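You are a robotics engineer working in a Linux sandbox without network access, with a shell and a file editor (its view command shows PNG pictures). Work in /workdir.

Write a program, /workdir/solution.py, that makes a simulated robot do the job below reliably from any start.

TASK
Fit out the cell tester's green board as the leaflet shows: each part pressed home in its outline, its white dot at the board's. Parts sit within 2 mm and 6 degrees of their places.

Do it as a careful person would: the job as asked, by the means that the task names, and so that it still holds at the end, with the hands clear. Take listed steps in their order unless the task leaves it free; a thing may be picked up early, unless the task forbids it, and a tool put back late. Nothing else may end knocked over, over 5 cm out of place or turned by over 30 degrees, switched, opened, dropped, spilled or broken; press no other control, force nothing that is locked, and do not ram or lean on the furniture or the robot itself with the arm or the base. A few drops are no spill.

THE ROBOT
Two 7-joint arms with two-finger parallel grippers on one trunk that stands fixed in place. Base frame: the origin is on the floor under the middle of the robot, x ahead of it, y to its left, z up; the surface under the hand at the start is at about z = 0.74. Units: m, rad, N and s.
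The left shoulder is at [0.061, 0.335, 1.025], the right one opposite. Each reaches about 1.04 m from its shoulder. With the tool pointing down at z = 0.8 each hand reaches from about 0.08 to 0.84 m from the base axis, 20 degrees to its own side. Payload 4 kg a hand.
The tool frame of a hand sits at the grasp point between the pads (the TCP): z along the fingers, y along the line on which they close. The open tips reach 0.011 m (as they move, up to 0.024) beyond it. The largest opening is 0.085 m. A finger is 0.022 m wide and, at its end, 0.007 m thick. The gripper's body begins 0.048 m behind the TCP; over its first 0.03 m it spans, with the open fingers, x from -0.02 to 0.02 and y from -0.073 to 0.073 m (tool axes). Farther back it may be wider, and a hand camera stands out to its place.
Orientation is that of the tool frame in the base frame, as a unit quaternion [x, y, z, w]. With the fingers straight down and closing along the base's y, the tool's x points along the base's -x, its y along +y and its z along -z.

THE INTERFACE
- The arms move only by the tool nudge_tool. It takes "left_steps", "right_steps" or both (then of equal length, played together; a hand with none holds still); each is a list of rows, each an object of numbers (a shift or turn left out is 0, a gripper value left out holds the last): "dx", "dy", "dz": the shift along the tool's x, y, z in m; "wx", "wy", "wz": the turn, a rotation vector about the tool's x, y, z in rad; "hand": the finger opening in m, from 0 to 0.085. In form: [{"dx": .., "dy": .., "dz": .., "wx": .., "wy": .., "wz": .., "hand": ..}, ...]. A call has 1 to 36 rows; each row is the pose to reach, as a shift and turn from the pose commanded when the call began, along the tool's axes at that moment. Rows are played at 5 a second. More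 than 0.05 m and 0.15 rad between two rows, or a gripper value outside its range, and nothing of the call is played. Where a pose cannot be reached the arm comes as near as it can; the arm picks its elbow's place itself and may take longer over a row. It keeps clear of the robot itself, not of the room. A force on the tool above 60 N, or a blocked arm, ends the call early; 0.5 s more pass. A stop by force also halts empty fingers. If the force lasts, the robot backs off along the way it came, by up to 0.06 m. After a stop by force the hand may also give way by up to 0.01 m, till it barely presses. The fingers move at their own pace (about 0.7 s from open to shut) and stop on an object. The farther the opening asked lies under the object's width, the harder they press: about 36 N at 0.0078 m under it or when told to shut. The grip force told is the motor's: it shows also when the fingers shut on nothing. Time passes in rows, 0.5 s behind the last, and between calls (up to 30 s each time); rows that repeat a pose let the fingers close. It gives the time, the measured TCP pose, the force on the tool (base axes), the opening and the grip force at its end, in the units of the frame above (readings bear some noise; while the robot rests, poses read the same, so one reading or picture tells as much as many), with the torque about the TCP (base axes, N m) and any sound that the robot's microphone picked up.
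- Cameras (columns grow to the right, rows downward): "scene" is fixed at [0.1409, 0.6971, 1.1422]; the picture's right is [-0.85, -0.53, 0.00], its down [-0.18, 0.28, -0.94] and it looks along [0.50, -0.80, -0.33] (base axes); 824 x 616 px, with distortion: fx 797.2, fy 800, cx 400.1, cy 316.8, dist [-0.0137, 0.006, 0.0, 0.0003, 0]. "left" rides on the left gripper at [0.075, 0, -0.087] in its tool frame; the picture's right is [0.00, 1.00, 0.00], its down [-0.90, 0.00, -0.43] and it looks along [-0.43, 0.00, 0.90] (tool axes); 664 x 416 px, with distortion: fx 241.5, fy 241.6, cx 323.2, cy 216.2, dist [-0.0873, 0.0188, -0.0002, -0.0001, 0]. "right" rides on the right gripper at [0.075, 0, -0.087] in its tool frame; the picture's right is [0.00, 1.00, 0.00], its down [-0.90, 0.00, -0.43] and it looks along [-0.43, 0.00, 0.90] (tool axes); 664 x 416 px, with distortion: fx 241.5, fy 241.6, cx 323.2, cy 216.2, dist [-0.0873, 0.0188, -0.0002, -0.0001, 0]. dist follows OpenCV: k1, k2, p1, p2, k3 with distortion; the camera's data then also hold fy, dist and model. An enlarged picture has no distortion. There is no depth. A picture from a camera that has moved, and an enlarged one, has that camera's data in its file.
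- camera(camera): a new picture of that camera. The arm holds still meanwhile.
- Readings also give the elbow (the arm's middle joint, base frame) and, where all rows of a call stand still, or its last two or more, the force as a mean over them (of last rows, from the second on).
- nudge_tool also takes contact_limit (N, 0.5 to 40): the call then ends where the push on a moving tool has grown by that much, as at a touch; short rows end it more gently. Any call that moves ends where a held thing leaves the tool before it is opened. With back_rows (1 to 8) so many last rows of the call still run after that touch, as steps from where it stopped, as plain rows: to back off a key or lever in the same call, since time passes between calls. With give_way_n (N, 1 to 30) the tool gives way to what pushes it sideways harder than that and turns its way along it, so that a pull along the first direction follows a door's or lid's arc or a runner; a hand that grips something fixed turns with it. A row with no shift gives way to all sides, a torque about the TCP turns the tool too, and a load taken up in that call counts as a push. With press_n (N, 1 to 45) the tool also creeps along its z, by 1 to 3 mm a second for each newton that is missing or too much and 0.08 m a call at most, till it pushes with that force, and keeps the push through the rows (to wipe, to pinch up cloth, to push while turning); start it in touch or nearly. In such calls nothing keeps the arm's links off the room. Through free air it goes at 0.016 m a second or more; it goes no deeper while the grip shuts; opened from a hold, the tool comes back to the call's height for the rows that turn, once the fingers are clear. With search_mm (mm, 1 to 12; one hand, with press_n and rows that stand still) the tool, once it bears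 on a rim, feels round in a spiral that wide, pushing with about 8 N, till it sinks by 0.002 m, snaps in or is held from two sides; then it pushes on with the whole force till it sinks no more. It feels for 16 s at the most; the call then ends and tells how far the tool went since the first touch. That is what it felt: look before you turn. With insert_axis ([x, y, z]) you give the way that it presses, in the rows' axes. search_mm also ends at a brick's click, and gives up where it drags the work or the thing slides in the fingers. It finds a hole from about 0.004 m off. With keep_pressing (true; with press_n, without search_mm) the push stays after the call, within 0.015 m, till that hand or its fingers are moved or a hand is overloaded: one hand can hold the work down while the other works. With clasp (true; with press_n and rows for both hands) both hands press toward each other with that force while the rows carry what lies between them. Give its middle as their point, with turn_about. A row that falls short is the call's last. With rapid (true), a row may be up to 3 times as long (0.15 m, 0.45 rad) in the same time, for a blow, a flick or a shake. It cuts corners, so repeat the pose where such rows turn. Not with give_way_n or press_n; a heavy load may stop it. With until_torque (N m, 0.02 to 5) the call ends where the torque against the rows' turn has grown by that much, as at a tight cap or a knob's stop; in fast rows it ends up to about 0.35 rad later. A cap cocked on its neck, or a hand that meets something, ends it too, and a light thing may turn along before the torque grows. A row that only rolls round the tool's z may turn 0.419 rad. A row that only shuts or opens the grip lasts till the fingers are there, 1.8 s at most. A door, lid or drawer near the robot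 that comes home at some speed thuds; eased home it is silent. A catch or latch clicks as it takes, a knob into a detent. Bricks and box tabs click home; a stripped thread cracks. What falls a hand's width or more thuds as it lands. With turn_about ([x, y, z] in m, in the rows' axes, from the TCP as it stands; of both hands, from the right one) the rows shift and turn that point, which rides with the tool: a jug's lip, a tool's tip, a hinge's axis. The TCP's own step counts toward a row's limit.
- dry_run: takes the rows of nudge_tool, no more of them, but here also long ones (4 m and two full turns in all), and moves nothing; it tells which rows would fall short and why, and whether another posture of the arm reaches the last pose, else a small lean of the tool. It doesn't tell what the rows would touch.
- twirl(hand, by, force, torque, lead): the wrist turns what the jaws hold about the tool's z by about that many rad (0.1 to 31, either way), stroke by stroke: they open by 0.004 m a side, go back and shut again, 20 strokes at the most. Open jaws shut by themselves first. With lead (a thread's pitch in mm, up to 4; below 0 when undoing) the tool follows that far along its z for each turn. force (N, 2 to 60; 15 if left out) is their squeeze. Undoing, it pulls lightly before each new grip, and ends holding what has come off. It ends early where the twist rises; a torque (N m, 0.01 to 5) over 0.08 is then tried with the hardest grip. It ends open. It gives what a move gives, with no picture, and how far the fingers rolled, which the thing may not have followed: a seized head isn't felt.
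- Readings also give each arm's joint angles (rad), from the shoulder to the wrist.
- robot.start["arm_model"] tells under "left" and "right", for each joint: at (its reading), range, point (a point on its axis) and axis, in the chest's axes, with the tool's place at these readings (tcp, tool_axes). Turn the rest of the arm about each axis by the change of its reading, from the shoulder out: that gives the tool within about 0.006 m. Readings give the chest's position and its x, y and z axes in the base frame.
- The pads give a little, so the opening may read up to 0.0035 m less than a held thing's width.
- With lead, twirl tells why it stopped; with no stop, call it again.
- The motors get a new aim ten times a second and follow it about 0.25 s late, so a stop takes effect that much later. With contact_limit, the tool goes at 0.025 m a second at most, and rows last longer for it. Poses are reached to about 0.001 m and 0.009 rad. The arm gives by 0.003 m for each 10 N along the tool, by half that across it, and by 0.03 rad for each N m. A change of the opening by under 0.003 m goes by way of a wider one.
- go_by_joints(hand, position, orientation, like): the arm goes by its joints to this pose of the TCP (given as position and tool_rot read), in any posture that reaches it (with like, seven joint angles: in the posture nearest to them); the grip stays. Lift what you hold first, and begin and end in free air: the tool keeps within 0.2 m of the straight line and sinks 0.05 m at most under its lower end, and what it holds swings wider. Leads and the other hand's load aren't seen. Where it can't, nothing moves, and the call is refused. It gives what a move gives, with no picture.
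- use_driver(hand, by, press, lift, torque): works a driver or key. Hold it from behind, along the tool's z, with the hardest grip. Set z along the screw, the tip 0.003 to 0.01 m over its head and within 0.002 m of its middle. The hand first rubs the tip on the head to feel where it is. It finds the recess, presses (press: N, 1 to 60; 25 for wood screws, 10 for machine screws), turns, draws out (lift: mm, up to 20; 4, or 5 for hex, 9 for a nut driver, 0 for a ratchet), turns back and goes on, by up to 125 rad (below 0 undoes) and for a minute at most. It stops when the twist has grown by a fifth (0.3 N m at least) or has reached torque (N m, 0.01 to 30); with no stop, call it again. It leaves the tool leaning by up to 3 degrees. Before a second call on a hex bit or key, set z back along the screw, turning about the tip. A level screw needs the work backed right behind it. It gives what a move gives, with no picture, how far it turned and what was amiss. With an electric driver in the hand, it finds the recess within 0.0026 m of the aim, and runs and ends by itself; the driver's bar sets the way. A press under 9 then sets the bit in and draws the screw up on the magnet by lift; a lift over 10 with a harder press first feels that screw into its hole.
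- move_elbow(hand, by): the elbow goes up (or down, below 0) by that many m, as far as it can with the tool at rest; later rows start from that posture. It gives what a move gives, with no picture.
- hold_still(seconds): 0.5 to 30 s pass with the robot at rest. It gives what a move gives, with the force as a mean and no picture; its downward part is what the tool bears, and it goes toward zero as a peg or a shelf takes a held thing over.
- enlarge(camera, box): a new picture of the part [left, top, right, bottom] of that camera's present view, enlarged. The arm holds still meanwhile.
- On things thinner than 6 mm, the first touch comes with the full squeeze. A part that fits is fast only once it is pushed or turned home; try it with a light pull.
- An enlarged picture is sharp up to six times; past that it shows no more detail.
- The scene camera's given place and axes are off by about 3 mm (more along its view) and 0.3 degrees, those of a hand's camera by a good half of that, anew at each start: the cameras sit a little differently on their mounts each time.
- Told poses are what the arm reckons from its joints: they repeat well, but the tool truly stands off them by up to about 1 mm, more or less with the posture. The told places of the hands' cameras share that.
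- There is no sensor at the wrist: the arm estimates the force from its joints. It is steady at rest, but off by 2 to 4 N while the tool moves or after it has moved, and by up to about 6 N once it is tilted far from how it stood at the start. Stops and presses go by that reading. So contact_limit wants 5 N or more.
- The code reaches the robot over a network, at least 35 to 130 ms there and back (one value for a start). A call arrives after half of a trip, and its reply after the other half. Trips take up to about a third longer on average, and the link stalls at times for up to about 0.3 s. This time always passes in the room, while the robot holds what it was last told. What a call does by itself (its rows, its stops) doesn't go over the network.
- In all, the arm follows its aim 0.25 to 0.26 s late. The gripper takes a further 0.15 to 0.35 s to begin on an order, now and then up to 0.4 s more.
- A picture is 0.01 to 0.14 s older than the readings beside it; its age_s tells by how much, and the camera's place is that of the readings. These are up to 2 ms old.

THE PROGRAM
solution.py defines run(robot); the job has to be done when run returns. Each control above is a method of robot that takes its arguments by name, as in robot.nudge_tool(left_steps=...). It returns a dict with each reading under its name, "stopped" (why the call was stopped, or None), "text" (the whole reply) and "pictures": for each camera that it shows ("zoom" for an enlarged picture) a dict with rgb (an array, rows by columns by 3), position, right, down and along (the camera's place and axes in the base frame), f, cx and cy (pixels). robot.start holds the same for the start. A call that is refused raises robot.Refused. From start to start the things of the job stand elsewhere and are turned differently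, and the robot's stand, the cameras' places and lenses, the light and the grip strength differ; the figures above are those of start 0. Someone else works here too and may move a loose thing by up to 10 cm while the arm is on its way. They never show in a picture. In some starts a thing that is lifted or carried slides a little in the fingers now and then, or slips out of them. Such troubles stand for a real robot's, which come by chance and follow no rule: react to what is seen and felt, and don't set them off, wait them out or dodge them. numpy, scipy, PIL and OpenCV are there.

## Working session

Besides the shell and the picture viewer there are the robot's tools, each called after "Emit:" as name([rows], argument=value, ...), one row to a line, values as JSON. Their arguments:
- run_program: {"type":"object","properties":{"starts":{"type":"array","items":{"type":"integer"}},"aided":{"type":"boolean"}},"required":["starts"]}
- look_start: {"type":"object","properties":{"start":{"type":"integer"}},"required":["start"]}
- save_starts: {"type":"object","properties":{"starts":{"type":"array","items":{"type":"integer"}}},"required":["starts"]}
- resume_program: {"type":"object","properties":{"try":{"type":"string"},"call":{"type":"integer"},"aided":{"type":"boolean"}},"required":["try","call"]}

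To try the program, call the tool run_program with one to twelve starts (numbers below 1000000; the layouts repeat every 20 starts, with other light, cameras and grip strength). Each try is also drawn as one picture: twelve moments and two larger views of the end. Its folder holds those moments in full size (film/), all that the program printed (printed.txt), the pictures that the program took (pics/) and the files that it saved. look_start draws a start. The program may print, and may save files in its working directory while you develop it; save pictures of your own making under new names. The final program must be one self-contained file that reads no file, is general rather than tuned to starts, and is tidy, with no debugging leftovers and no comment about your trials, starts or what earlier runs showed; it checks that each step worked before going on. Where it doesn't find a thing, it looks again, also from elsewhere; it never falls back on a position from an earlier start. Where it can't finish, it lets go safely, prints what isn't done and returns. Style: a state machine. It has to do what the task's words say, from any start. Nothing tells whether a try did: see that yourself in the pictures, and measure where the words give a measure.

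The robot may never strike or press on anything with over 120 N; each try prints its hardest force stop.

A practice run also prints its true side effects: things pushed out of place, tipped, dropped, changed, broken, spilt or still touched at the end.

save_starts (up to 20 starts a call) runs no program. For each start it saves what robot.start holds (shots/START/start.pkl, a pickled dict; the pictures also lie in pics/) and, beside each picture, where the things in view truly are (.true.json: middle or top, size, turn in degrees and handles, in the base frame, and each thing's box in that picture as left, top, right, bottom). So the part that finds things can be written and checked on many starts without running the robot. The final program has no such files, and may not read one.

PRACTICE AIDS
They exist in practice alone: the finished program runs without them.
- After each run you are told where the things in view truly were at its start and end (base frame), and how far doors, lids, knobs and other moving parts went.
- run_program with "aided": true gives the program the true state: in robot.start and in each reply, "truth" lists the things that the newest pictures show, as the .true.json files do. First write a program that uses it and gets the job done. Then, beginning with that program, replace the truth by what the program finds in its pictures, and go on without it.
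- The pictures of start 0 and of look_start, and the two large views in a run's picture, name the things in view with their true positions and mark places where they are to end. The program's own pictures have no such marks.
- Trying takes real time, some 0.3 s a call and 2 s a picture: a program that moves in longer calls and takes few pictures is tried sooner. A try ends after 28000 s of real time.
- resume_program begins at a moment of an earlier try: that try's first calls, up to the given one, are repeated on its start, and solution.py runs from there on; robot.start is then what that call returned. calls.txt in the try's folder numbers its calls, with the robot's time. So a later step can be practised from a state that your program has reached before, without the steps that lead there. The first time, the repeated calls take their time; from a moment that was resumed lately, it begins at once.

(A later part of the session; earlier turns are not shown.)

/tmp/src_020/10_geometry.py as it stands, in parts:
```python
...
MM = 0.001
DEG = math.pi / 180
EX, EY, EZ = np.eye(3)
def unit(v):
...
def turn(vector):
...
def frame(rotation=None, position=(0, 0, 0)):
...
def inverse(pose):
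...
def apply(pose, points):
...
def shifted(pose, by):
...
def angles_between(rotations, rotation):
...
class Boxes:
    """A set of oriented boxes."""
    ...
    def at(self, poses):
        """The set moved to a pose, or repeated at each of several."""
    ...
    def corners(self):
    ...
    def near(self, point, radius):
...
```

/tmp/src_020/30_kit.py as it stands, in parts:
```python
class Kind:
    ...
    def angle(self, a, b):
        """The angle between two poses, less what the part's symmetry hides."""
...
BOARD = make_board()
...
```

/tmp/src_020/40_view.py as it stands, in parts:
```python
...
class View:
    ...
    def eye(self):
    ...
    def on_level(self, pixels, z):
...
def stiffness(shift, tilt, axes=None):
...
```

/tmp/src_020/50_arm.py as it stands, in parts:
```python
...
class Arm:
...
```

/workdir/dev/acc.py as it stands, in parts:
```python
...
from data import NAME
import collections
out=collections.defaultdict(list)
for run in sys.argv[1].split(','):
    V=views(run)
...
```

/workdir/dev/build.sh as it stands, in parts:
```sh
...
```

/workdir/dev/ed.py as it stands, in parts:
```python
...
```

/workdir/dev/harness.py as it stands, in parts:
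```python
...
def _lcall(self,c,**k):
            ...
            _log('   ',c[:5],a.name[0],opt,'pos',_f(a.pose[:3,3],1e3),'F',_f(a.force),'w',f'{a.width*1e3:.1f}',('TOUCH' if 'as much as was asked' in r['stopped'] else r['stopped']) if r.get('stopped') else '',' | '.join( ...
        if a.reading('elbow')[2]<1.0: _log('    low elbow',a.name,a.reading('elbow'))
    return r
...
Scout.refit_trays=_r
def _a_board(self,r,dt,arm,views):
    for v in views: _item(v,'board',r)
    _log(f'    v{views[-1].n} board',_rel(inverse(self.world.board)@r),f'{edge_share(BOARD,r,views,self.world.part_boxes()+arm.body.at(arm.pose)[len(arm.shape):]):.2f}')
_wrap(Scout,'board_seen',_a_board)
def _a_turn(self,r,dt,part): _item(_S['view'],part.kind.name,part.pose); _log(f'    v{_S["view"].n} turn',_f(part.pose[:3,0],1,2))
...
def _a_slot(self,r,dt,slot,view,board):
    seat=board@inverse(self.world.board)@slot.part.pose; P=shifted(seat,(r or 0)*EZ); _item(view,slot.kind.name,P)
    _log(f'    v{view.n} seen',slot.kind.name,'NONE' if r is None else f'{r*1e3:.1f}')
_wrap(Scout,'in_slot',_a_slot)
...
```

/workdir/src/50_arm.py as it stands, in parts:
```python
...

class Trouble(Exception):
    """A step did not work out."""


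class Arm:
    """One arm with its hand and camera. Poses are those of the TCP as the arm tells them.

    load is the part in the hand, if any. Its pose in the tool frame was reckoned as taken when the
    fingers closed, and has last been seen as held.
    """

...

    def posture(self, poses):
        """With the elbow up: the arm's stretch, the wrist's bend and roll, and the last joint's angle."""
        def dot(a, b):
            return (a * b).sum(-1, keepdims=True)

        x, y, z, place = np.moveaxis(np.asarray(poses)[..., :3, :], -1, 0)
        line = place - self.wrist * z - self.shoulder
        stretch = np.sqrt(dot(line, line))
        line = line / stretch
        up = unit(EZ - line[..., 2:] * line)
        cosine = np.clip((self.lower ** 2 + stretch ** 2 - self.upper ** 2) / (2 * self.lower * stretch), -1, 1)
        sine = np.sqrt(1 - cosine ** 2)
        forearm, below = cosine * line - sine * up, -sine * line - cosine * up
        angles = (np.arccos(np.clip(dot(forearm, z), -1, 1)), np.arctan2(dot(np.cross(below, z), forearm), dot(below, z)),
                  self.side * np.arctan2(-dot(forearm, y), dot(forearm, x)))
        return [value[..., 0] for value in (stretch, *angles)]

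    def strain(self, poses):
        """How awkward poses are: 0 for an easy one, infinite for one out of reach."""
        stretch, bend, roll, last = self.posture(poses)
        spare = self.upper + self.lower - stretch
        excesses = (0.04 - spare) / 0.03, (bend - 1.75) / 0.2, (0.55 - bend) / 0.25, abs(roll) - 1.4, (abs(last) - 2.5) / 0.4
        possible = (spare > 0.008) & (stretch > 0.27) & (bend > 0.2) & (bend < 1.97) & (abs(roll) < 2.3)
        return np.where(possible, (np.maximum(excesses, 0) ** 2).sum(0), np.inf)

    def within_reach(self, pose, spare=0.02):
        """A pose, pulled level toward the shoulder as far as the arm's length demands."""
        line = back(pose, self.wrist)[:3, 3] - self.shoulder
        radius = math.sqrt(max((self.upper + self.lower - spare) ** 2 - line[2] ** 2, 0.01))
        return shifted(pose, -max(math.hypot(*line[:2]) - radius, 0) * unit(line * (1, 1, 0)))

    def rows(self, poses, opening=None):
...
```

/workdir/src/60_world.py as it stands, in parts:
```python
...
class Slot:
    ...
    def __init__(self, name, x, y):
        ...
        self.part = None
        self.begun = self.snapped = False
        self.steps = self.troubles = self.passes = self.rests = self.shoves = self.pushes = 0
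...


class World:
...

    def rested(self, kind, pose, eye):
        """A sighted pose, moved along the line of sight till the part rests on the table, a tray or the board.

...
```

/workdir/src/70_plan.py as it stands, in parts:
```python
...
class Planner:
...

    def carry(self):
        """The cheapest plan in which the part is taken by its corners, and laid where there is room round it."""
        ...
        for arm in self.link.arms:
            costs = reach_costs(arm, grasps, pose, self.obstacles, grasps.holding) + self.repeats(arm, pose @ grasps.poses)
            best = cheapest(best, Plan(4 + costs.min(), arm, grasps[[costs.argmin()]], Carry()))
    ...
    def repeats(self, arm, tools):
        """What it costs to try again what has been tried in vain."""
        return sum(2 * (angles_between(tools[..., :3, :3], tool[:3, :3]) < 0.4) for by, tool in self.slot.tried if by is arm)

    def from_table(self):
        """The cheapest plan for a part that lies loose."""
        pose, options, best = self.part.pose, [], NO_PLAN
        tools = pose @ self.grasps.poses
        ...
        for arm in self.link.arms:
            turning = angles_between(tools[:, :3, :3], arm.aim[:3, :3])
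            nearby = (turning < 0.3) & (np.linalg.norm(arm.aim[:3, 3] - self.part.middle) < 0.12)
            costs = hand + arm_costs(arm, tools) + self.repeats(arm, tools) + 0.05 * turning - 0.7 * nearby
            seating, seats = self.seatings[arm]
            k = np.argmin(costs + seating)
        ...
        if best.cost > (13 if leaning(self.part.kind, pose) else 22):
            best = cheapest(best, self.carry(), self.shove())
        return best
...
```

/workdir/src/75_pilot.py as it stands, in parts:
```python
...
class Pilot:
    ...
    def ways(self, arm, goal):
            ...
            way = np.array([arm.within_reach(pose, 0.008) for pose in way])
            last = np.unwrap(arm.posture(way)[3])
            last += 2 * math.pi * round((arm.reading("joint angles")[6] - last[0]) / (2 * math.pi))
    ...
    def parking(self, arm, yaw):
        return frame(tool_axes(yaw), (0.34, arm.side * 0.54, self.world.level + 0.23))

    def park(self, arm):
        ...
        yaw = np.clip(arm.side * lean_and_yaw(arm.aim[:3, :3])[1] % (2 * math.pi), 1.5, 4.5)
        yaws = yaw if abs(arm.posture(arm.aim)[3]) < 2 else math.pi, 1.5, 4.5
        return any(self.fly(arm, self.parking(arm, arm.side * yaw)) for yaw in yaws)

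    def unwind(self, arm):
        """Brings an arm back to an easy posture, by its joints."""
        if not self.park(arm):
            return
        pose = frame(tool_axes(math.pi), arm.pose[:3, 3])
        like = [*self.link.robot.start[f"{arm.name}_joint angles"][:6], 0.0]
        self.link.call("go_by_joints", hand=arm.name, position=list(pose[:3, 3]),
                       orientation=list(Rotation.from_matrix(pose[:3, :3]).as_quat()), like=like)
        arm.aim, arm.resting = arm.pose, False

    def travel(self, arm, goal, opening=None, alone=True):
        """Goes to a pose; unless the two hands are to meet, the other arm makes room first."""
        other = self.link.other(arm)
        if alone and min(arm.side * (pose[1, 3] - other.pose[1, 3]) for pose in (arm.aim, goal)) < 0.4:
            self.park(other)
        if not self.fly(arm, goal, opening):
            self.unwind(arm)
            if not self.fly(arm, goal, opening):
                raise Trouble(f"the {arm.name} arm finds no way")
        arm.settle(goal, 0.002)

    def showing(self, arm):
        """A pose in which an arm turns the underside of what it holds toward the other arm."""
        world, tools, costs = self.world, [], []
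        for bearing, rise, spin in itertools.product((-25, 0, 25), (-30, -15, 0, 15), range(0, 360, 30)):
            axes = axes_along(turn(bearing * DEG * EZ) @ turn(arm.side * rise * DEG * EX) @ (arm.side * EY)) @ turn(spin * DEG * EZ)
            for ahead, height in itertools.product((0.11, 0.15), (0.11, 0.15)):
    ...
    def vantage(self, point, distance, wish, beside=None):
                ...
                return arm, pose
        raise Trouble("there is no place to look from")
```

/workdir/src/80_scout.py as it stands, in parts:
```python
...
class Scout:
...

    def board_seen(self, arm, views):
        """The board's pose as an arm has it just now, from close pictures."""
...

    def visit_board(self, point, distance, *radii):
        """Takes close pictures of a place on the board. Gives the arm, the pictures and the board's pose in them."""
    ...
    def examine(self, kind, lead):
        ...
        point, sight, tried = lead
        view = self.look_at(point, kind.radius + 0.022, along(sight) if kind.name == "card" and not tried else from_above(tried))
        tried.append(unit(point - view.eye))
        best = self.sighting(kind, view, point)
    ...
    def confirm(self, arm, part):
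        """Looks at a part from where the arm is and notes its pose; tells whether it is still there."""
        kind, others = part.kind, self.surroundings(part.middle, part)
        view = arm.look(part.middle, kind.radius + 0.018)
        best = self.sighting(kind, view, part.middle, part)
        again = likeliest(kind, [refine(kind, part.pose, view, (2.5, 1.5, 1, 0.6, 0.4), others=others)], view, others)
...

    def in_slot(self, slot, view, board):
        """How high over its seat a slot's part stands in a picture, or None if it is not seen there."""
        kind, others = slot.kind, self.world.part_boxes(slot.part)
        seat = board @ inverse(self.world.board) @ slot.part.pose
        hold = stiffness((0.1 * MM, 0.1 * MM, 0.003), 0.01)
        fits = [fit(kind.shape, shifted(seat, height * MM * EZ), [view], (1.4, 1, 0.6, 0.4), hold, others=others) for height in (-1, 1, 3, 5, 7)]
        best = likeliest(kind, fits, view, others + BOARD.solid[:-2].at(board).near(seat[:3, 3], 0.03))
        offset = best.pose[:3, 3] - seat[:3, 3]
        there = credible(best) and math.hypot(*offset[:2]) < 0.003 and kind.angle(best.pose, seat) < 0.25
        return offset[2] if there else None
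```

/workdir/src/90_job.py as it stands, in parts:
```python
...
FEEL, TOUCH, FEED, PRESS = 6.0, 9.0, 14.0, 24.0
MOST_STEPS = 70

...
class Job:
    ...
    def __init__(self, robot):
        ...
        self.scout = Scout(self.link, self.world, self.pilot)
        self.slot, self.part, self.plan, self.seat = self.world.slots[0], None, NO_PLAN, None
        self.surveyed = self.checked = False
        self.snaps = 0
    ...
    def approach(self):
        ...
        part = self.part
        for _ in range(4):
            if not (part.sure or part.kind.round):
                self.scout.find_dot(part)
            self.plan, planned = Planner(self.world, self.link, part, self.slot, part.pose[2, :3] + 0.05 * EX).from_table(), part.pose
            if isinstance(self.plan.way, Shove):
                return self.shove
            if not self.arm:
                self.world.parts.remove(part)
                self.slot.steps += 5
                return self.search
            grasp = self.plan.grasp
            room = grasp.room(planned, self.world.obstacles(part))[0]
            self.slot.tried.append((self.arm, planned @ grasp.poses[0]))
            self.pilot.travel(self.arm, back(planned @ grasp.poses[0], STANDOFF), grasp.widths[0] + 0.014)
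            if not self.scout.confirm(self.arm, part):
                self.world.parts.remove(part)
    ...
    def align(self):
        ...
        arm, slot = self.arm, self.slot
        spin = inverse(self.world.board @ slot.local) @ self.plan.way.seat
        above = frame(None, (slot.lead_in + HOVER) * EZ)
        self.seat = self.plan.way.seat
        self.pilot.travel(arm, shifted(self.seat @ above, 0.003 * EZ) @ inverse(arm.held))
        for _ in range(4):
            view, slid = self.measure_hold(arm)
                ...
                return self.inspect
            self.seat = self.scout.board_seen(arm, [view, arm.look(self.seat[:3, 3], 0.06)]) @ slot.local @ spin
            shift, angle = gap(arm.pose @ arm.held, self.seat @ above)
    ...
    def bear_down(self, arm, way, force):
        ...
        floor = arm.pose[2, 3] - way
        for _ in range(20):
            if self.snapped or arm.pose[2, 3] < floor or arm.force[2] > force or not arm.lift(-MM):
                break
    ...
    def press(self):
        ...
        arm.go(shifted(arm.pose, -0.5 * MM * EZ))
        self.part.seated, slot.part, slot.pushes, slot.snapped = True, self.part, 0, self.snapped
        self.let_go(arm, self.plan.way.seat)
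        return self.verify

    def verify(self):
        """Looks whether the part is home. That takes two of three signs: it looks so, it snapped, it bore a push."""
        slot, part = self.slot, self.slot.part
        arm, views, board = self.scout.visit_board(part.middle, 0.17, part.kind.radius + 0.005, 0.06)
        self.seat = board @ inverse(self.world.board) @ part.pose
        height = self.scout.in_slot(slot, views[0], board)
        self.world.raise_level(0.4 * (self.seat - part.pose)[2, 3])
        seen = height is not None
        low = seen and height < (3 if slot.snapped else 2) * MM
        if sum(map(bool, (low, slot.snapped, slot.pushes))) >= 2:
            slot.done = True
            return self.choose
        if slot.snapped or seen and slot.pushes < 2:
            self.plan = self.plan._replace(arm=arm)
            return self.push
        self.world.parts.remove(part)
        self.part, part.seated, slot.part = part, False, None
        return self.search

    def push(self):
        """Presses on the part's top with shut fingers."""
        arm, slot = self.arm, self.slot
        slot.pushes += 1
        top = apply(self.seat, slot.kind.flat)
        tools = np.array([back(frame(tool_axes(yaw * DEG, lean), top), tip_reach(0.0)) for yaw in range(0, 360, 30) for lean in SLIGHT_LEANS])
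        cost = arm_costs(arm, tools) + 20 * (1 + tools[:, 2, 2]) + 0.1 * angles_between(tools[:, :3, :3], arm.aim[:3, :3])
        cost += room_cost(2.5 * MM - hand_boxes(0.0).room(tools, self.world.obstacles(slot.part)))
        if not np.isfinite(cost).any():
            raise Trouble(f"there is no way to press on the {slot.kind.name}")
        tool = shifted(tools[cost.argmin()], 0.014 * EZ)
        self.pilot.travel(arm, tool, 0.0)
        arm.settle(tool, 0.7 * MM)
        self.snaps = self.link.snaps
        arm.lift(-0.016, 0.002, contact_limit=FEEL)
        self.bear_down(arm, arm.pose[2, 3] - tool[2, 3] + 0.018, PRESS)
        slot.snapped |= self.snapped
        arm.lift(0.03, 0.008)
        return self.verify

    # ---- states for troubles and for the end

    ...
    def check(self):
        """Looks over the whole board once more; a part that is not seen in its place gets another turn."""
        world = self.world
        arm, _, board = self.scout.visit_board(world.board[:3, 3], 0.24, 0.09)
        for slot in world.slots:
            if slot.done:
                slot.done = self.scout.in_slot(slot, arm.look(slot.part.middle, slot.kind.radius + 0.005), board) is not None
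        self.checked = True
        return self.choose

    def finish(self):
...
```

```bash
cd /workdir; cp -r src /tmp/src_022; cd dev; python3 - <<'E'
from ed import *
# posture
sub('50','''class Trouble(Exception):
    """A step did not work out."""
''','''class Trouble(Exception):
    """A step did not work out."""


class Unreachable(Trouble):
    """A pose cannot be reached; the arms stand in free air."""


Posture = collections.namedtuple("Posture", "stretch slant bend roll last")
''')
between('50','    def posture(self','    def within_reach','''    def posture(self, poses):
        """With the elbow up: the arm's stretch, the upper arm's slant, the wrist's bend and roll, and the last
        joint's angle."""
        def dot(a, b):
            return (a * b).sum(-1, keepdims=True)

        x, y, z, place = np.moveaxis(np.asarray(poses)[..., :3, :], -1, 0)
        line = place - self.wrist * z - self.shoulder
        stretch = np.sqrt(dot(line, line))
        line = line / stretch
        up = unit(EZ - line[..., 2:] * line)
        cosine = np.clip((self.lower ** 2 + stretch ** 2 - self.upper ** 2) / (2 * self.lower * stretch), -1, 1)
        sine = np.sqrt(1 - cosine ** 2)
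        forearm, below = cosine * line - sine * up, -sine * line - cosine * up
        elbow = stretch * line - self.lower * forearm
        angles = (np.arctan2(dot(elbow, unit(line * (1, 1, 0))), elbow[..., 2:]),
                  np.arccos(np.clip(dot(forearm, z), -1, 1)),
                  np.arctan2(dot(np.cross(below, z), forearm), dot(below, z)),
                  self.side * np.arctan2(-dot(forearm, y), dot(forearm, x)))
        return Posture(*(value[..., 0] for value in (stretch, *angles)))

    def strain(self, poses):
        """How awkward poses are: 0 for an easy one, infinite for one out of reach."""
        stretch, slant, bend, roll, last = self.posture(poses)
        spare = self.upper + self.lower - stretch
        excesses = ((0.04 - spare) / 0.03, (0.3 - slant) / 0.1, (bend - 1.75) / 0.2, (0.55 - bend) / 0.25,
                    abs(roll) - 1.4, (abs(last) - 2.5) / 0.4)
        possible = (spare > 0.008) & (stretch > 0.27) & (bend > 0.2) & (bend < 1.97) & (abs(roll) < 2.3)
        return np.where(possible, (np.maximum(excesses, 0) ** 2).sum(0), np.inf)

''')
sub('75','arm.posture(way)[3]','arm.posture(way).last')
sub('75','arm.posture(arm.aim)[3]','arm.posture(arm.aim).last')
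sub('75','(0.34, arm.side * 0.54, self.world.level + 0.23)','(0.42, arm.side * 0.56, self.world.level + 0.2)')
between('75','    def unwind','    def showing','''    def unwind(self, arm):
        """Brings an arm back to an easy posture, by its joints."""
        if not self.park(arm):
            return
        like = [*self.link.robot.start[f"{arm.name}_joint angles"][:6], 0.0]
        orientation = Rotation.from_matrix(tool_axes(math.pi)).as_quat().tolist()
        for shift in ((0, 0, 0.03), (-0.1, 0, 0.08), (0.08, 0, 0.08)):
            with contextlib.suppress(self.link.robot.Refused):
                place = (arm.pose[:3, 3] + shift).tolist()
                self.link.call("go_by_joints", hand=arm.name, position=place, orientation=orientation, like=like)
                arm.aim, arm.resting = arm.pose, False
                return

    def travel(self, arm, goal, opening=None, alone=True):
        """Goes to a pose; unless the two hands are to meet, the other arm makes room first."""
        other = self.link.other(arm)
        if alone and min(arm.side * (pose[1, 3] - other.pose[1, 3]) for pose in (arm.aim, goal)) < 0.4:
            self.park(other)
        flipped = arm.reading("joint angles")[1] < 0 and not arm.load
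        if flipped or not self.fly(arm, goal, opening):
            self.unwind(arm)
            if not self.fly(arm, goal, opening):
                raise Unreachable(f"the {arm.name} arm finds no way")
        arm.settle(goal, 0.002)

''')
sub('75','raise Trouble("there is no place to look from")','raise Unreachable("there is no place to look from")')
sub('00','import collections\n','import collections\nimport contextlib\n')
# world
sub('60','self.begun = self.snapped = False','self.begun = self.snapped = self.firm = False')
sub('60','''    def rested(self''','''    def way_out(self, part, hand):
        """The slide by which a part in a hand comes out from under a seated one, if one hangs over it."""
        seated = sum((other.kind.boxes.at(other.pose) for other in self.parts if other.seated), Boxes())
        body, rises = part.kind.boxes.at(part.pose), np.outer(np.arange(2, 16, 2) * MM, EZ)
        if body.room([frame(None, rise) for rise in rises], seated).min() > 0.5 * MM:
            return np.zeros(3)
        body, things = body + hand, self.obstacles(part)[1:].near(part.middle, 0.15)

        def scraping(slide):
            way = [frame(None, step) for step in (*np.linspace(0 * slide, slide, 5) + MM * EZ, *rises + slide)]
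            return np.maximum(MM - body.room(way, things), 0).sum() + 0.05 * np.linalg.norm(slide)

        ways = [turn(bearing * DEG * EZ) @ EX for bearing in range(0, 360, 30)]
        return min((length * MM * way for length in (0, 4, 8, 12, 16, 22) for way in ways), key=scraping)

    def rested(self''')
# scout
between('80','    def board_seen','    def visit_board','''    def follow_board(self, arm, views):
        """The board's pose as an arm has it just now, from close pictures, or None if they do not show it."""
        others = self.world.part_boxes() + arm.body.at(arm.pose)[len(arm.shape):]
        hold, prior = stiffness(0.003, 0.01), self.world.board
        middle = views[-1].on_level(np.array(views[-1].rgb.shape[1::-1]) / 2, prior[2, 3])
        for steps in ([(0, 0)], itertools.product((-5, 0, 5), repeat=2)):
            starts = [shifted(prior, np.array([*step, 0]) * MM) for step in steps]
            fits = [fit(BOARD, start, views, (3, 2, 1.4, 1, 0.6, 0.4), hold, prior, others, middle) for start in starts]
            share, k = max((edge_share(BOARD, pose, views, others), k) for k, pose in enumerate(fits))
            if share > FAIR_EDGES:
                self.world.move_board(frame(levelled(fits[k][:3, :3]), (*fits[k][:2, 3], prior[2, 3])))
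                return fits[k]
        return None

    def board_seen(self, arm, views):
        """The board's pose in close pictures. If they do not show it, it is looked for from afar."""
        board = self.follow_board(arm, views)
        if board is None:
            self.fit_board([self.look_at(self.world.board[:3, 3], 0.2, from_above(), 0.33)])
            raise Trouble("the board is not where it was")
        return board

''')
sub('80','''        view = self.look_at(point, kind.radius + 0.022, along(sight) if kind.name == "card" and not tried else from_above(tried))
''','''        wish = along(sight) if kind.name == "card" and not tried else from_above(tried)
        try:
            view = self.look_at(point, kind.radius + 0.022, wish)
        except Unreachable:
            return False
''')
sub('80','''        kind, others = part.kind, self.surroundings(part.middle, part)
        view = arm.look(part.middle, kind.radius + 0.018)
''','''        if self.world.over_board(part.middle):
            self.follow_board(arm, [arm.look(part.middle, 0.06)])
        kind, others = part.kind, self.surroundings(part.middle, part)
        view = arm.look(part.middle, kind.radius + 0.018)
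''')
between('80','    def in_slot',None,'''    def in_slot(self, slot, view, board):
        """How a slot's part stands in a picture: its pose in the frame of its seat, or None if it is not seen there."""
        kind, others = slot.kind, self.world.part_boxes(slot.part)
        seat = board @ inverse(self.world.board) @ slot.part.pose
        sockets = BOARD.solid[:-2].at(board).near(seat[:3, 3], 0.03)

        def tried(play, heights, tilts):
            hold = stiffness((0.1 * MM, 0.1 * MM, 0.003), (play, play, 0.01))
            starts = [seat @ frame(turn(tilt), height * MM * EZ) for height in heights for tilt in tilts]
            fits = [fit(kind.shape, start, [view], (1.4, 1, 0.6, 0.4), hold, others=others) for start in starts]
            return likeliest(kind, fits, view, others + sockets)

        best, askew = tried(0.01, (-1, 1, 3, 5, 7), [np.zeros(3)]), tried(0.05, (1, 3), leans(10)[::2])
        if askew.edges > best.edges + 0.05 and askew.evidence > best.evidence:
            best = askew
        stand = inverse(seat) @ best.pose
        there = credible(best) and math.hypot(*stand[:2, 3]) < 0.003 and kind.angle(best.pose, seat) < 0.35
        return stand if there else None


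''')
# planner
sub('70','''        return sum(2 * (angles_between(tools[..., :3, :3], tool[:3, :3]) < 0.4) for by, tool in self.slot.tried if by is arm)

    def from_table(self):
        """The cheapest plan for a part that lies loose."""
''','''        return sum((1 + (by is arm)) * (angles_between(tools[..., :3, :3], tool[:3, :3]) < 0.4) for by, tool in self.slot.tried)

    def moving(self, arm, tools, haste):
        """What it costs an arm to come to some poses; haste rewards those that it stands before already."""
        turning = angles_between(tools[:, :3, :3], arm.aim[:3, :3])
        nearby = (turning < 0.3) & (np.linalg.norm(arm.aim[:3, 3] - self.part.middle) < 0.12)
        return self.repeats(arm, tools) + 0.05 * turning - haste * nearby

    def from_table(self, haste=0.7):
        """The cheapest plan for a part that lies loose."""
''')
sub('70','''            turning = angles_between(tools[:, :3, :3], arm.aim[:3, :3])
            nearby = (turning < 0.3) & (np.linalg.norm(arm.aim[:3, 3] - self.part.middle) < 0.12)
            costs = hand + arm_costs(arm, tools) + self.repeats(arm, tools) + 0.05 * turning - 0.7 * nearby
''','''            costs = hand + arm_costs(arm, tools) + self.moving(arm, tools, haste)
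''')
sub('70','self.carry(), self.shove()','self.carry(haste), self.shove()')
sub('70','def carry(self):','def carry(self, haste):')
sub('70','grasps.holding) + self.repeats(arm, pose @ grasps.poses)','grasps.holding) + self.moving(arm, pose @ grasps.poses, haste)')
# job
sub('90','''        for _ in range(4):
            if not (part.sure''','''        for haste in (0.7, 0.7, 2.0, 4.0):
            if not (part.sure''')
sub('90','''            self.plan, planned = Planner(self.world, self.link, part, self.slot, part.pose[2, :3] + 0.05 * EX).from_table(), part.pose
''','''            planned = part.pose
            self.plan = Planner(self.world, self.link, part, self.slot, planned[2, :3] + 0.05 * EX).from_table(haste)
''')
sub('90','''        self.world.parts.remove(part)
        self.slot.begun = True
        way_out = part.pose[:3, 2] if part.kind.name == "card" and part.pose[2, 2] > 0.9 else EZ
        if not (arm.go(shifted(arm.aim, 0.012 * way_out), step=0.004) and arm.lift(0.04)):
''','''        self.world.parts.remove(part)
        self.slot.begun = True
        slide = self.world.way_out(part, arm.shape.at(arm.pose))
        if slide.any():
            arm.go(shifted(arm.aim, slide + MM * EZ), step=0.003, contact_limit=TOUCH)
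        up = part.pose[:3, 2] if part.kind.name == "card" and part.pose[2, 2] > 0.9 else EZ
        if not (arm.go(shifted(arm.aim, 0.012 * up), step=0.004) and arm.lift(0.04)):
''')
sub('90','''        self.slot, self.part, self.plan, self.seat = self.world.slots[0], None, NO_PLAN, None
''','''        self.slot, self.plan = self.world.slots[0], NO_PLAN
        self.part = self.place = self.seat = self.stand = None
''')
sub('90','''        spin = inverse(self.world.board @ slot.local) @ self.plan.way.seat
        above = frame(None, (slot.lead_in + HOVER) * EZ)
        self.seat = self.plan.way.seat
''','''        above = frame(None, (slot.lead_in + HOVER) * EZ)
        self.seat = self.plan.way.seat
        self.place = inverse(self.world.board) @ self.seat
''')
sub('90','0.06)]) @ slot.local @ spin','0.06)]) @ self.place')
sub('90','''        self.part.seated, slot.part, slot.pushes, slot.snapped = True, self.part, 0, self.snapped
        self.let_go(arm, self.plan.way.seat)
''','''        self.part.seated, slot.part = True, self.part
        slot.snapped, slot.firm, slot.pushes = self.snapped, False, 0
        self.let_go(arm, self.world.board @ self.place)
''')
sub('90','for _ in range(20):\n            if self.snapped','for _ in range(28):\n            if self.snapped')
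between('90','    def verify','    # ---- states for troubles','''    def verify(self):
        """Looks whether the part is home. It must not stand askew, and two of three signs must be there:
        it looks low, it snapped, it bore a push."""
        slot, part = self.slot, self.slot.part
        arm, views, board = self.scout.visit_board(part.middle, 0.17, part.kind.radius + 0.005, 0.06)
        self.seat = board @ inverse(self.world.board) @ part.pose
        self.stand = self.scout.in_slot(slot, views[0], board)
        self.world.raise_level(0.4 * (self.seat - part.pose)[2, 3])
        seen = self.stand is not None
        low = seen and self.stand[2, 3] < MOST_RISE
        askew = seen and self.stand[2, 2] < math.cos(MOST_TILT + bool(slot.pushes) * 1.5 * DEG)
        if sum(map(bool, (low, slot.snapped, slot.firm))) >= 2 and not askew:
            slot.done = True
            return self.choose
        if slot.pushes < (3 if seen else slot.snapped):
            self.plan = self.plan._replace(arm=arm)
            return self.push
        self.world.parts.remove(part)
        self.part, part.seated, slot.part = part, False, None
        return self.search

    def push(self):
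        """Presses on the part's top with shut fingers, toward the side that stands higher."""
        arm, slot, kind = self.arm, self.slot, self.slot.kind
        slot.pushes += 1
        stand = np.eye(4) if self.stand is None else self.stand
        aside = np.clip(stand[2, :3] / (2 * MOST_TILT), -0.6, 0.6) * kind.corners.max(0) * (1, 1, 0)
        top = apply(self.seat, kind.flat + aside)
        axes = np.array([tool_axes(yaw * DEG, lean) for yaw in range(0, 360, 30) for lean in SLIGHT_LEANS])
        tools = np.array([back(frame(rotation, top), tip_reach(0.0)) for rotation in axes])
        cost = arm_costs(arm, tools) + 20 * (1 + axes[:, 2, 2]) + 0.1 * angles_between(axes, arm.aim[:3, :3])
        cost += room_cost(2.5 * MM - hand_boxes(0.0).room(tools, self.world.obstacles(slot.part)))
        if not np.isfinite(cost).any():
            raise Trouble(f"there is no way to press on the {kind.name}")
        tool = shifted(tools[cost.argmin()], 0.014 * EZ)
        self.pilot.travel(arm, tool, 0.0)
        arm.settle(tool, 0.7 * MM)
        self.snaps = self.link.snaps
        arm.lift(-0.016, 0.002, contact_limit=FEEL)
        self.bear_down(arm, arm.pose[2, 3] - tool[2, 3] + 0.018, PRESS)
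        slot.snapped, slot.firm = slot.snapped or self.snapped, arm.force[2] > FEED
        arm.go(shifted(arm.pose, 0.03 * EZ), step=0.008)
        return self.verify

''')
sub('90','''        for slot in world.slots:
            if slot.done:
                slot.done = self.scout.in_slot(slot, arm.look(slot.part.middle, slot.kind.radius + 0.005), board) is not None
''','''        for slot in world.slots:
            if slot.done:
                stand = self.scout.in_slot(slot, arm.look(slot.part.middle, slot.kind.radius + 0.005), board)
                slot.done = stand is not None and stand[2, 3] < MOST_RISE and stand[2, 2] > math.cos(MOST_TILT)
                slot.firm, slot.pushes = False, 0
''')
sub('90','a part that is not seen in its place gets','a part that is not seen home gets')
sub('90','MOST_STEPS = 70','MOST_RISE, MOST_TILT = 2 * MM, 4 * DEG\nMOST_STEPS = 70')
# harness
sub('/workdir/dev/harness.py','''P=shifted(seat,(r or 0)*EZ); _item(view,slot.kind.name,P)
    _log(f'    v{view.n} seen',slot.kind.name,'NONE' if r is None else f'{r*1e3:.1f}')''','''P=seat if r is None else seat@r; _item(view,slot.kind.name,P)
    _log(f'    v{view.n} seen',slot.kind.name,'NONE' if r is None else f'{r[2,3]*1e3:.1f} '+_tilt(r))''')
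sub('/workdir/dev/harness.py','''def _a_board(self,r,dt,arm,views):
''','''def _a_board(self,r,dt,arm,views):
    if r is None: return _log(f'    v{views[-1].n} board NONE')
    old=_S.get('board',r); _S['board']=r
''')
sub('/workdir/dev/harness.py','_rel(inverse(self.world.board)@r)','_rel(inverse(old)@r)')
sub('/workdir/dev/harness.py',"_wrap(Scout,'board_seen',_a_board)","_wrap(Scout,'follow_board',_a_board)\n_wrap(World,'way_out',lambda s,r,dt,*a:r.any() and _log('    way out',_f(r,1e3)))")
sub('/workdir/dev/harness.py',"        if a.reading('elbow')[2]<1.0:","        pass\n    for a in self.arms:\n        if a.reading('joint angles')[1]<0.15 and c=='nudge_tool' and a.name+'_steps' in k: _log('    upright',a.name,a.reading('joint angles'),_f(a.pose[:3,3],1e3))\n        if c=='nudge_tool' and a.reading('elbow')[2]<1.0:")
E
grep -n "def levelled" -A8 ../src/*.py; python3 t8.py 0,7,12 | cut -c1-300
```

```text
../src/45_search.py:113:def levelled(rotation):
../src/45_search.py-114-    """The nearest orientation that has one of its axes upright."""
../src/45_search.py-115-    k = abs(rotation[2]).argmax()
../src/45_search.py-116-    return turn(swing(rotation[:, k] * np.sign(rotation[2, k]), EZ)) @ rotation
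../src/45_search.py-117-
../src/45_search.py-118-
../src/45_search.py-119-def leaning(kind, pose):
../src/45_search.py-120-    """Tells whether a part with flat faces lies on none of them."""
../src/45_search.py-121-    return not kind.round and abs(pose[2, :3]).max() < math.cos(0.12)Traceback (most recent call last):
  File "/workdir/dev/t8.py", line 5, in <module>
    D={**pickle.load(open('v/w0.pkl','rb')),**pickle.load(open('v/w10.pkl','rb'))}
                     ~~~~^^^^^^^^^^^^^^^^^
FileNotFoundError: [Errno 2] No such file or directory: 'v/w0.pkl'
```

```bash
cd /workdir; python3 dev/t8.py 0,7,12 | cut -c1-300; cat >> dev/harness.py <<'E'

def _assume(ks):
    Scout.find_parts=lambda *a,**k:None
    sv=Job.survey
    def w(self):
        r=sv(self); W=self.world; W.parts=[]
        for k,s in enumerate(W.slots):
            if k in ks:
                s.part=Part(s.kind,W.seats(s)[0]); s.part.seated=s.done=s.snapped=True; W.parts.append(s.part); s.steps=0
            else: s.steps=MOST_STEPS+1
        return r
    Job.survey=w
E
dev/build.sh "_assume([1,2,3,4,5,6,13]); _LIMIT=3000"
```

```text
{'processor': 4012, 'radio': 4384, 'display': 3948, 'card': 4594, 'relay': 4544, 'plug': 4796, 'fuse': 4828, 'buzzer': 12348, 'knob': 13374}
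0 15s disp rR4.1y0 rS0.1x0 | rela rH10.1x90>x30 | plug lH4.3x75>x15 | fuse lH11.0x75>x15
7 15s plug lH4.3x75>x15 | plug rH4.4x75>x15 | fuse lH10.9x75>x15
12 13s plug rH4.2x75>x15 | plug lH4.2x75>x15 | fuse lH10.9x75>x15
2898 solution.py
```

Emit:
resume_program(try="022_start17", call=1131, aided=true)

```text
start 17: the program crashed; ended at 1473 s after 0 calls; force stops 0; side effects: none; picture: runs/023_start17/film.png
truly, at the start (base frame, m): processor module middle [0.57, 0.302, 0.753], turned 101.0 degrees; relay middle [0.492, -0.131, 0.751], turned -167.0 degrees; charger card middle [0.668, 0.128, 0.763], turned -90.0 degrees; charger card middle [0.61, 0.266, 0.763], turned -90.0 degrees; terminal plug middle [0.585, 0.166, 0.752], turned -4.0 degrees; fuse middle [0.71, 0.099, 0.746], turned 177.0 degrees; buzzer middle [0.594, 0.357, 0.748], turned 134.0 degrees; display module middle [0.453, -0.237, 0.746], turned -135.0 degrees; radio module middle [0.755, -0.265, 0.746], turned -163.0 degrees; relay middle [0.814, -0.336, 0.751], turned 111.0 degrees; charger card middle [0.61, -0.274, 0.763], turned -90.0 degrees; charger card middle [0.61, -0.348, 0.763], turned -90.0 degrees; terminal plug middle [0.641, -0.456, 0.751], turned -118.0 degrees; knurled knob middle [0.716, -0.357, 0.751], turned 55.0 degrees; green main board middle [0.65, -0.07, 0.759], turned -90.0 degrees; second module board middle [0.61, -0.34, 0.747], turned -90.0 degrees
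truly, at the end (base frame, m): processor module middle [0.57, 0.302, 0.753], turned 101.0 degrees; relay middle [0.492, -0.131, 0.751], turned -167.0 degrees; charger card middle [0.696, -0.018, 0.778], turned 90.0 degrees; charger card middle [0.696, 0.02, 0.778], turned -90.0 degrees; terminal plug middle [0.585, 0.166, 0.752], turned -4.0 degrees; fuse middle [0.596, -0.066, 0.773], turned 90.0 degrees; buzzer middle [0.594, 0.357, 0.748], turned 134.0 degrees; display module middle [0.643, -0.136, 0.773], turned -92.0 degrees; radio module middle [0.644, -0.07, 0.77], turned -90.0 degrees; relay middle [0.814, -0.336, 0.751], turned 111.0 degrees; charger card middle [0.696, -0.056, 0.778], turned -90.0 degrees; charger card middle [0.696, -0.094, 0.778], turned -90.0 degrees; terminal plug middle [0.641, -0.456, 0.751], turned -118.0 degrees; knurled knob middle [0.716, -0.357, 0.751], turned 55.0 degrees; green main board middle [0.65, -0.07, 0.759], turned -90.0 degrees; first module board middle [0.61, 0.2, 0.747], turned -90.0 degrees
CRASH   File "solution.py", line 1316, in __init__
    self.arms = [Arm(self, "left"), Arm(self, "right")]
                 ~~~^^^^^^^^^^^^^^
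  File "solution.py", line 1130, in __init__
    self.lens = link.robot.start["pictures"][name]
                ~~~~~~~~~~~~~~~~~~~~~~~~~~~~^^^^^^
KeyError: 'left'

Traceback (most recent call last):
  File "solution.py", line 2849, in run
    j=_S['job']; print('done',sum(s.done for s in j.world.slots),'t',_S['t'])
                                                  ^^^^^^^
AttributeError: 'NoneType' object has no attribute 'world'
```

```bash
cd /workdir; python3 - <<'E'
import pickle
st=pickle.load(open('/workdir/shots/17/start.pkl','rb'))
import json
am=json.loads(json.dumps(st['arm_model'],default=lambda a:a.tolist()))
open('/workdir/dev/harness.py','a').write('''
def _resumed():
    ini=Job.__init__
    def w(self,robot):
        pics={c:robot.camera(camera=c)['pictures'][c] for c in('scene','left','right')}
        robot.start.update(pictures=pics,arm_model=%r); ini(self,robot)
    Job.__init__=w
'''%am)
E
dev/build.sh "_assume([1,2,3,4,5,6,13]); _resumed(); _LIMIT=3000"
```

```text
2905 solution.py
```

Emit:
resume_program(try="022_start17", call=1131, aided=true)

```text
start 17: the program ran to its end; ended at 1655 s after 164 calls; force stops 0; side effects: none; picture: runs/024_start17/film.png
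truly, at the start (base frame, m): processor module middle [0.57, 0.302, 0.753], turned 101.0 degrees; relay middle [0.492, -0.131, 0.751], turned -167.0 degrees; charger card middle [0.668, 0.128, 0.763], turned -90.0 degrees; charger card middle [0.61, 0.266, 0.763], turned -90.0 degrees; terminal plug middle [0.585, 0.166, 0.752], turned -4.0 degrees; fuse middle [0.71, 0.099, 0.746], turned 177.0 degrees; buzzer middle [0.594, 0.357, 0.748], turned 134.0 degrees; display module middle [0.453, -0.237, 0.746], turned -135.0 degrees; radio module middle [0.755, -0.265, 0.746], turned -163.0 degrees; relay middle [0.814, -0.336, 0.751], turned 111.0 degrees; charger card middle [0.61, -0.274, 0.763], turned -90.0 degrees; charger card middle [0.61, -0.348, 0.763], turned -90.0 degrees; terminal plug middle [0.641, -0.456, 0.751], turned -118.0 degrees; knurled knob middle [0.716, -0.357, 0.751], turned 55.0 degrees; green main board middle [0.65, -0.07, 0.759], turned -90.0 degrees; second module board middle [0.61, -0.34, 0.747], turned -90.0 degrees
truly, at the end (base frame, m): processor module middle [0.57, 0.302, 0.753], turned 101.0 degrees; relay middle [0.492, -0.131, 0.751], turned -167.0 degrees; charger card middle [0.696, -0.018, 0.778], turned 90.0 degrees; charger card middle [0.696, 0.02, 0.778], turned -90.0 degrees; terminal plug middle [0.585, 0.166, 0.752], turned -4.0 degrees; fuse middle [0.596, -0.066, 0.773], turned 90.0 degrees; buzzer middle [0.594, 0.357, 0.748], turned 134.0 degrees; display module middle [0.644, -0.136, 0.769], turned -90.0 degrees; radio module middle [0.644, -0.07, 0.77], turned -90.0 degrees; relay middle [0.814, -0.336, 0.751], turned 111.0 degrees; charger card middle [0.696, -0.056, 0.778], turned -90.0 degrees; charger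 card middle [0.696, -0.094, 0.778], turned -90.0 degrees; terminal plug middle [0.641, -0.456, 0.751], turned -118.0 degrees; knurled knob middle [0.716, -0.357, 0.751], turned 55.0 degrees; second module board middle [0.61, -0.34, 0.747], turned -90.0 degrees; yellow lead middle [0.727, -0.532, 0.742]
Not fitted: processor, relay, relay, plug, plug, knob, buzzer
done 7 t 1654.8
```

```bash
cd /workdir; d=$(ls -d runs/024*); grep -v "nudge" $d/log.txt | cut -c1-330 | head -50; cd dev; python3 track.py $(basename $d) display
```

```text
   0.0 #0 SURVEY processor0
1505.6 #34     board [650.4 -69.9 761.3][-0.0 0.0 -90.1] trays 2 cal [np.True_, np.True_] 25s
1534.8 #39     v14 board [0.0 0.0 0.0][0.0 0.0 0.0] 0.68
1534.8 #39 CHECK processor0
1545.2 #45     v15 board [0.1 -0.2 -0.1][0.4 -0.1 0.0] 0.79
1545.2 #46     v16 seen radio -0.2 tilt 0
1545.2 #47     v17 seen display 3.3 tilt 14
1545.2 #48     v18 seen card -0.4 tilt 0
1545.2 #49     v19 seen card -0.5 tilt 0
1545.2 #50     v20 seen card -0.5 tilt 1
1545.2 #51     v21 seen card 0.2 tilt 1
1545.2 #52     v22 seen fuse 0.4 tilt 1
1545.2 #52 VERIFY display2
1554.8 #58     v24 board [-0.0 -0.4 0.1][-0.1 0.1 -0.1] 0.86
1554.8 #58     v23 seen display 3.2 tilt 10
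1554.8 #58 PUSH display2
1567.1 #69     settle [0.1 0.8 -0.6] -> [0.7 -0.2 -0.1] 0.6deg 8 calls
1589.9 #95     profile 1.9/1 1.7/4 1.3/4 1.0/4 0.5/5 -0.5/6 -0.6/4 -0.7/6 -0.9/8 -1.3/9 -1.5/10 -1.6/12 -2.0/12 -2.5/13 -2.7/14 -2.8/16 -2.9/16 -2.9/17 -3.0/18 -3.0/20 -3.1/22 -3.1/23 -3.2/24 xy [2.2 0.5] F [-8 -4 24]
1591.6 #96 VERIFY display2
1595.9 #102     v26 board [0.0 0.3 -0.3][0.0 -0.1 0.0] 0.85
1595.9 #102     v25 seen display 0.1 tilt 11
1595.9 #102 PUSH display2
1601.4 #106     settle [-0.1 -0.0 -0.5] -> [-0.1 -0.0 -0.5] 0.4deg 0 calls
1617.2 #124     profile -0.5/3 -0.7/4 -0.8/6 -1.4/7 -1.6/8 -1.8/9 -1.8/11 -2.2/10 -2.9/13 -3.1/14 -3.2/15 -3.3/16 -3.3/18 -3.4/20 -3.4/21 -3.5/23 -3.6/24 xy [-0.1 0.9] F [-10 -1 24]
1618.9 #125 VERIFY display2
1623.2 #131     v28 board [0.0 -0.3 0.2][0.0 -0.0 0.1] 0.85
1623.2 #131     v27 seen display -1.0 tilt 8
1623.2 #131 PUSH display2
1628.9 #135     settle [-0.4 0.4 0.1] -> [-0.4 0.4 0.1] 0.5deg 0 calls
1644.6 #153     profile -0.5/4 -1.0/4 -1.1/6 -1.3/7 -1.4/9 -1.6/10 -1.9/12 -2.4/12 -2.6/13 -2.7/14 -2.8/15 -2.8/17 -2.9/18 -2.9/20 -3.0/21 -3.0/22 -3.1/24 xy [0.0 -0.6] F [-6 -5 24]
1646.4 #154 VERIFY display2
1649.5 #159     v30 board [0.1 0.4 -0.0][0.0 0.0 -0.0] 0.85
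1649.5 #159     v29 seen display -1.3 tilt 3
1649.5 #159 FINISH display2
1654.8 #161 rss 301 cpu 38
024_start17 display v0 surv 643,-136,773,-92,12 | v25 veri 644,-136,770,-90,11 | v27 veri 644,-136,769,-90,8 | v29 veri 644,-136,769,-90,5
```

```bash
cd /workdir/dev; python3 show.py 024_start17 23,25,27,29; python3 - <<'E'
from show import *
V=views('024_start17')
for n in (23,25,27,29):
    P=[p for k,p in V[n].e['items'] if k=='display'][-1]; print(n,P[2,:3]/DEG, V[n].e['truth'] and [t for t in V[n].e['truth'] if 'display' in t['name']])
E
grep "nudge" ../runs/024_start17/log.txt | grep contact | cut -c1-140
```

```text
23 [ 9.35  4.   56.39] [{'name': 'display module', 'centre': [0.643, -0.136, 0.773], 'size': [0.042, 0.03, 0.012], 'yaw': -92.0, 'tilt': 12, 'foot_top_z': [0.762, 0.784]}]
25 [-10.53  -3.71  56.2 ] [{'name': 'display module', 'centre': [0.644, -0.136, 0.77], 'size': [0.042, 0.03, 0.012], 'yaw': -90.0, 'tilt': 11, 'foot_top_z': [0.76, 0.781]}]
27 [ 8.3   1.43 56.67] [{'name': 'display module', 'centre': [0.644, -0.136, 0.769], 'size': [0.042, 0.03, 0.012], 'yaw': -90.0, 'tilt': 8, 'foot_top_z': [0.76, 0.778]}]
29 [-2.93 -0.94 57.21] [{'name': 'display module', 'centre': [0.644, -0.136, 0.769], 'size': [0.042, 0.03, 0.012], 'yaw': -90.0, 'tilt': 5, 'foot_top_z': [0.761, 0.777]}]
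1569.7 #70     nudge r {'contact_limit': 6.0} pos [651.8 -150.1 801.8] F [-0.6 -1.6 2.6] w 0.0 TOUCH 
1603.8 #107     nudge r {'contact_limit': 6.0} pos [636.2 -122.5 799.5] F [-0.5 1.2 2.6] w 0.0  
1631.2 #136     nudge r {'contact_limit': 6.0} pos [646.8 -149.3 799.6] F [1.0 -2.1 4.3] w 0.0  
```

View /workdir/v/s.png

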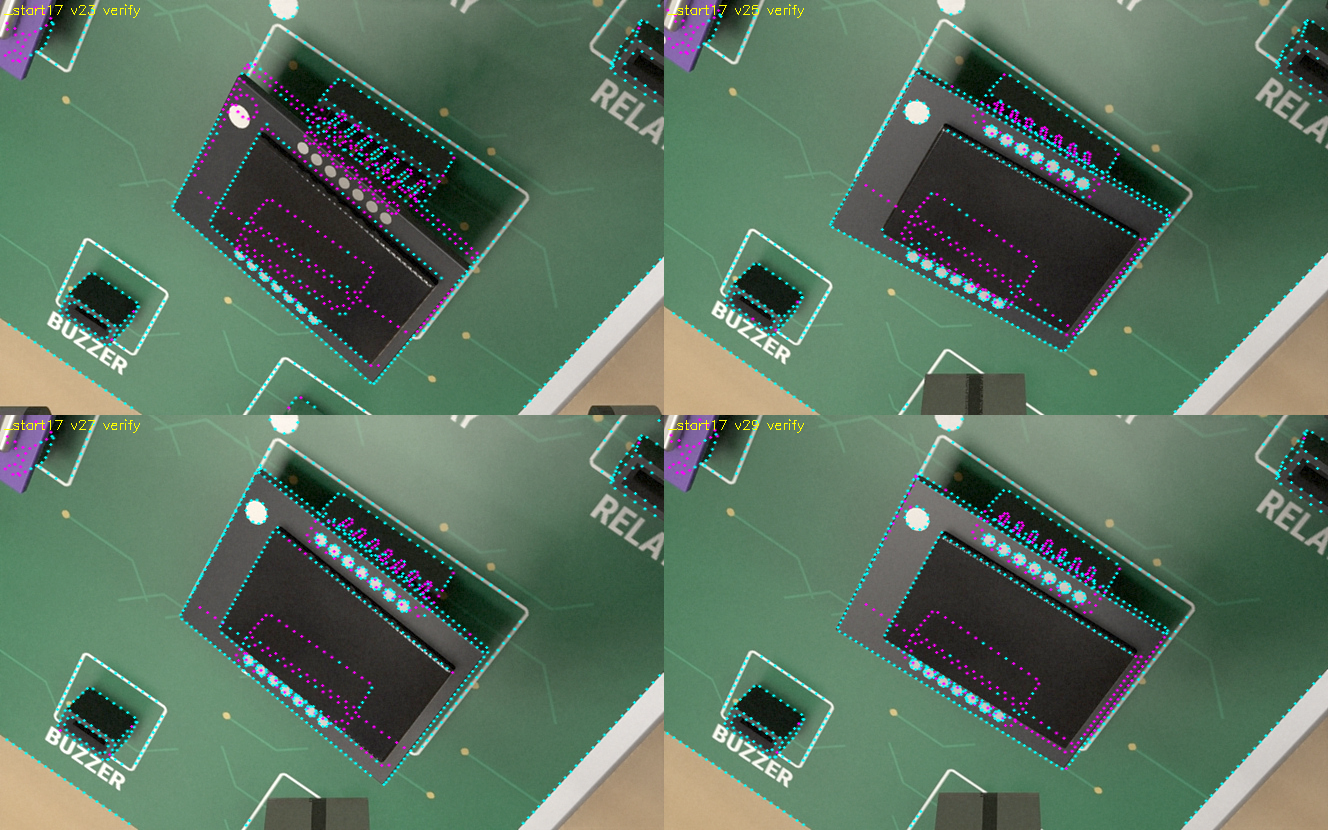

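```bash
cd /workdir/dev; python3 - <<'E'
from ed import *
sub('90','''        self.part = self.place = self.seat = self.stand = None
''','''        self.part = self.place = self.seat = self.uphill = None
''')
between('90','        self.stand = self.scout.in_slot','        if sum(map(bool','''        stand = self.scout.in_slot(slot, views[0], board)
        self.world.raise_level(0.4 * (self.seat - part.pose)[2, 3])
        seen = stand is not None
        low = seen and stand[2, 3] < MOST_RISE
        askew = seen and stand[2, 2] < math.cos(MOST_TILT + DEG * bool(slot.pushes))
        self.uphill = unit(stand[2, :3] * (1, 1, 0)) if askew else np.zeros(3)
''')
sub('90','''        """Presses on the part's top with shut fingers, toward the side that stands higher."""''','''        """Presses on the part's top with shut fingers. Of a part that stands askew, the higher side is pushed level."""''')
between('90','        stand = np.eye(4) if self.stand','        axes = np.array([tool_axes(yaw * DEG, lean) for yaw in range(0, 360, 30) for lean in SLIGHT','''        top = apply(self.seat, kind.flat + 0.6 * self.uphill * kind.corners.max(0))
''')
between('90','        tool = shifted(tools[cost.argmin()], 0.014','        slot.snapped, slot.firm = slot.snapped','''        tool, depth = tools[cost.argmin()], 0 if slot.snapped and self.uphill.any() else 0.004
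        self.pilot.travel(arm, shifted(tool, 0.014 * EZ), 0.0)
        arm.settle(shifted(tool, 0.014 * EZ), 0.7 * MM)
        self.snaps = self.link.snaps
        arm.lift(-0.013, 0.002, contact_limit=FEEL)
        self.bear_down(arm, arm.pose[2, 3] - tool[2, 3] + depth, PRESS)
''')
E
cd ..; dev/build.sh "_assume([1,2,3,4,5,6,13]); _resumed(); _LIMIT=3000"
```

```text
2904 solution.py
```

Emit:
resume_program(try="022_start17", call=1131, aided=true)

```text
start 17: the program ran to its end; ended at 1590 s after 99 calls; force stops 0; side effects: none; picture: runs/025_start17/film.png
truly, at the start (base frame, m): processor module middle [0.57, 0.302, 0.753], turned 101.0 degrees; relay middle [0.492, -0.131, 0.751], turned -167.0 degrees; charger card middle [0.668, 0.128, 0.763], turned -90.0 degrees; charger card middle [0.61, 0.266, 0.763], turned -90.0 degrees; terminal plug middle [0.585, 0.166, 0.752], turned -4.0 degrees; fuse middle [0.71, 0.099, 0.746], turned 177.0 degrees; buzzer middle [0.594, 0.357, 0.748], turned 134.0 degrees; display module middle [0.453, -0.237, 0.746], turned -135.0 degrees; radio module middle [0.755, -0.265, 0.746], turned -163.0 degrees; relay middle [0.814, -0.336, 0.751], turned 111.0 degrees; charger card middle [0.61, -0.274, 0.763], turned -90.0 degrees; charger card middle [0.61, -0.348, 0.763], turned -90.0 degrees; terminal plug middle [0.641, -0.456, 0.751], turned -118.0 degrees; knurled knob middle [0.716, -0.357, 0.751], turned 55.0 degrees; green main board middle [0.65, -0.07, 0.759], turned -90.0 degrees; second module board middle [0.61, -0.34, 0.747], turned -90.0 degrees
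truly, at the end (base frame, m): processor module middle [0.57, 0.302, 0.753], turned 101.0 degrees; relay middle [0.492, -0.131, 0.751], turned -167.0 degrees; charger card middle [0.696, -0.018, 0.778], turned 90.0 degrees; charger card middle [0.696, 0.02, 0.778], turned -90.0 degrees; terminal plug middle [0.585, 0.166, 0.752], turned -4.0 degrees; fuse middle [0.596, -0.066, 0.773], turned 90.0 degrees; buzzer middle [0.594, 0.357, 0.748], turned 134.0 degrees; display module middle [0.644, -0.135, 0.771], turned -90.0 degrees; radio module middle [0.644, -0.07, 0.77], turned -90.0 degrees; relay middle [0.814, -0.336, 0.751], turned 111.0 degrees; charger card middle [0.696, -0.056, 0.778], turned -90.0 degrees; charger card middle [0.696, -0.094, 0.778], turned -90.0 degrees; terminal plug middle [0.641, -0.456, 0.751], turned -118.0 degrees; knurled knob middle [0.716, -0.357, 0.751], turned 55.0 degrees; second module board middle [0.61, -0.34, 0.747], turned -90.0 degrees; yellow lead middle [0.727, -0.532, 0.742]
Not fitted: processor, relay, relay, plug, plug, knob, buzzer
done 7 t 1590.3
```

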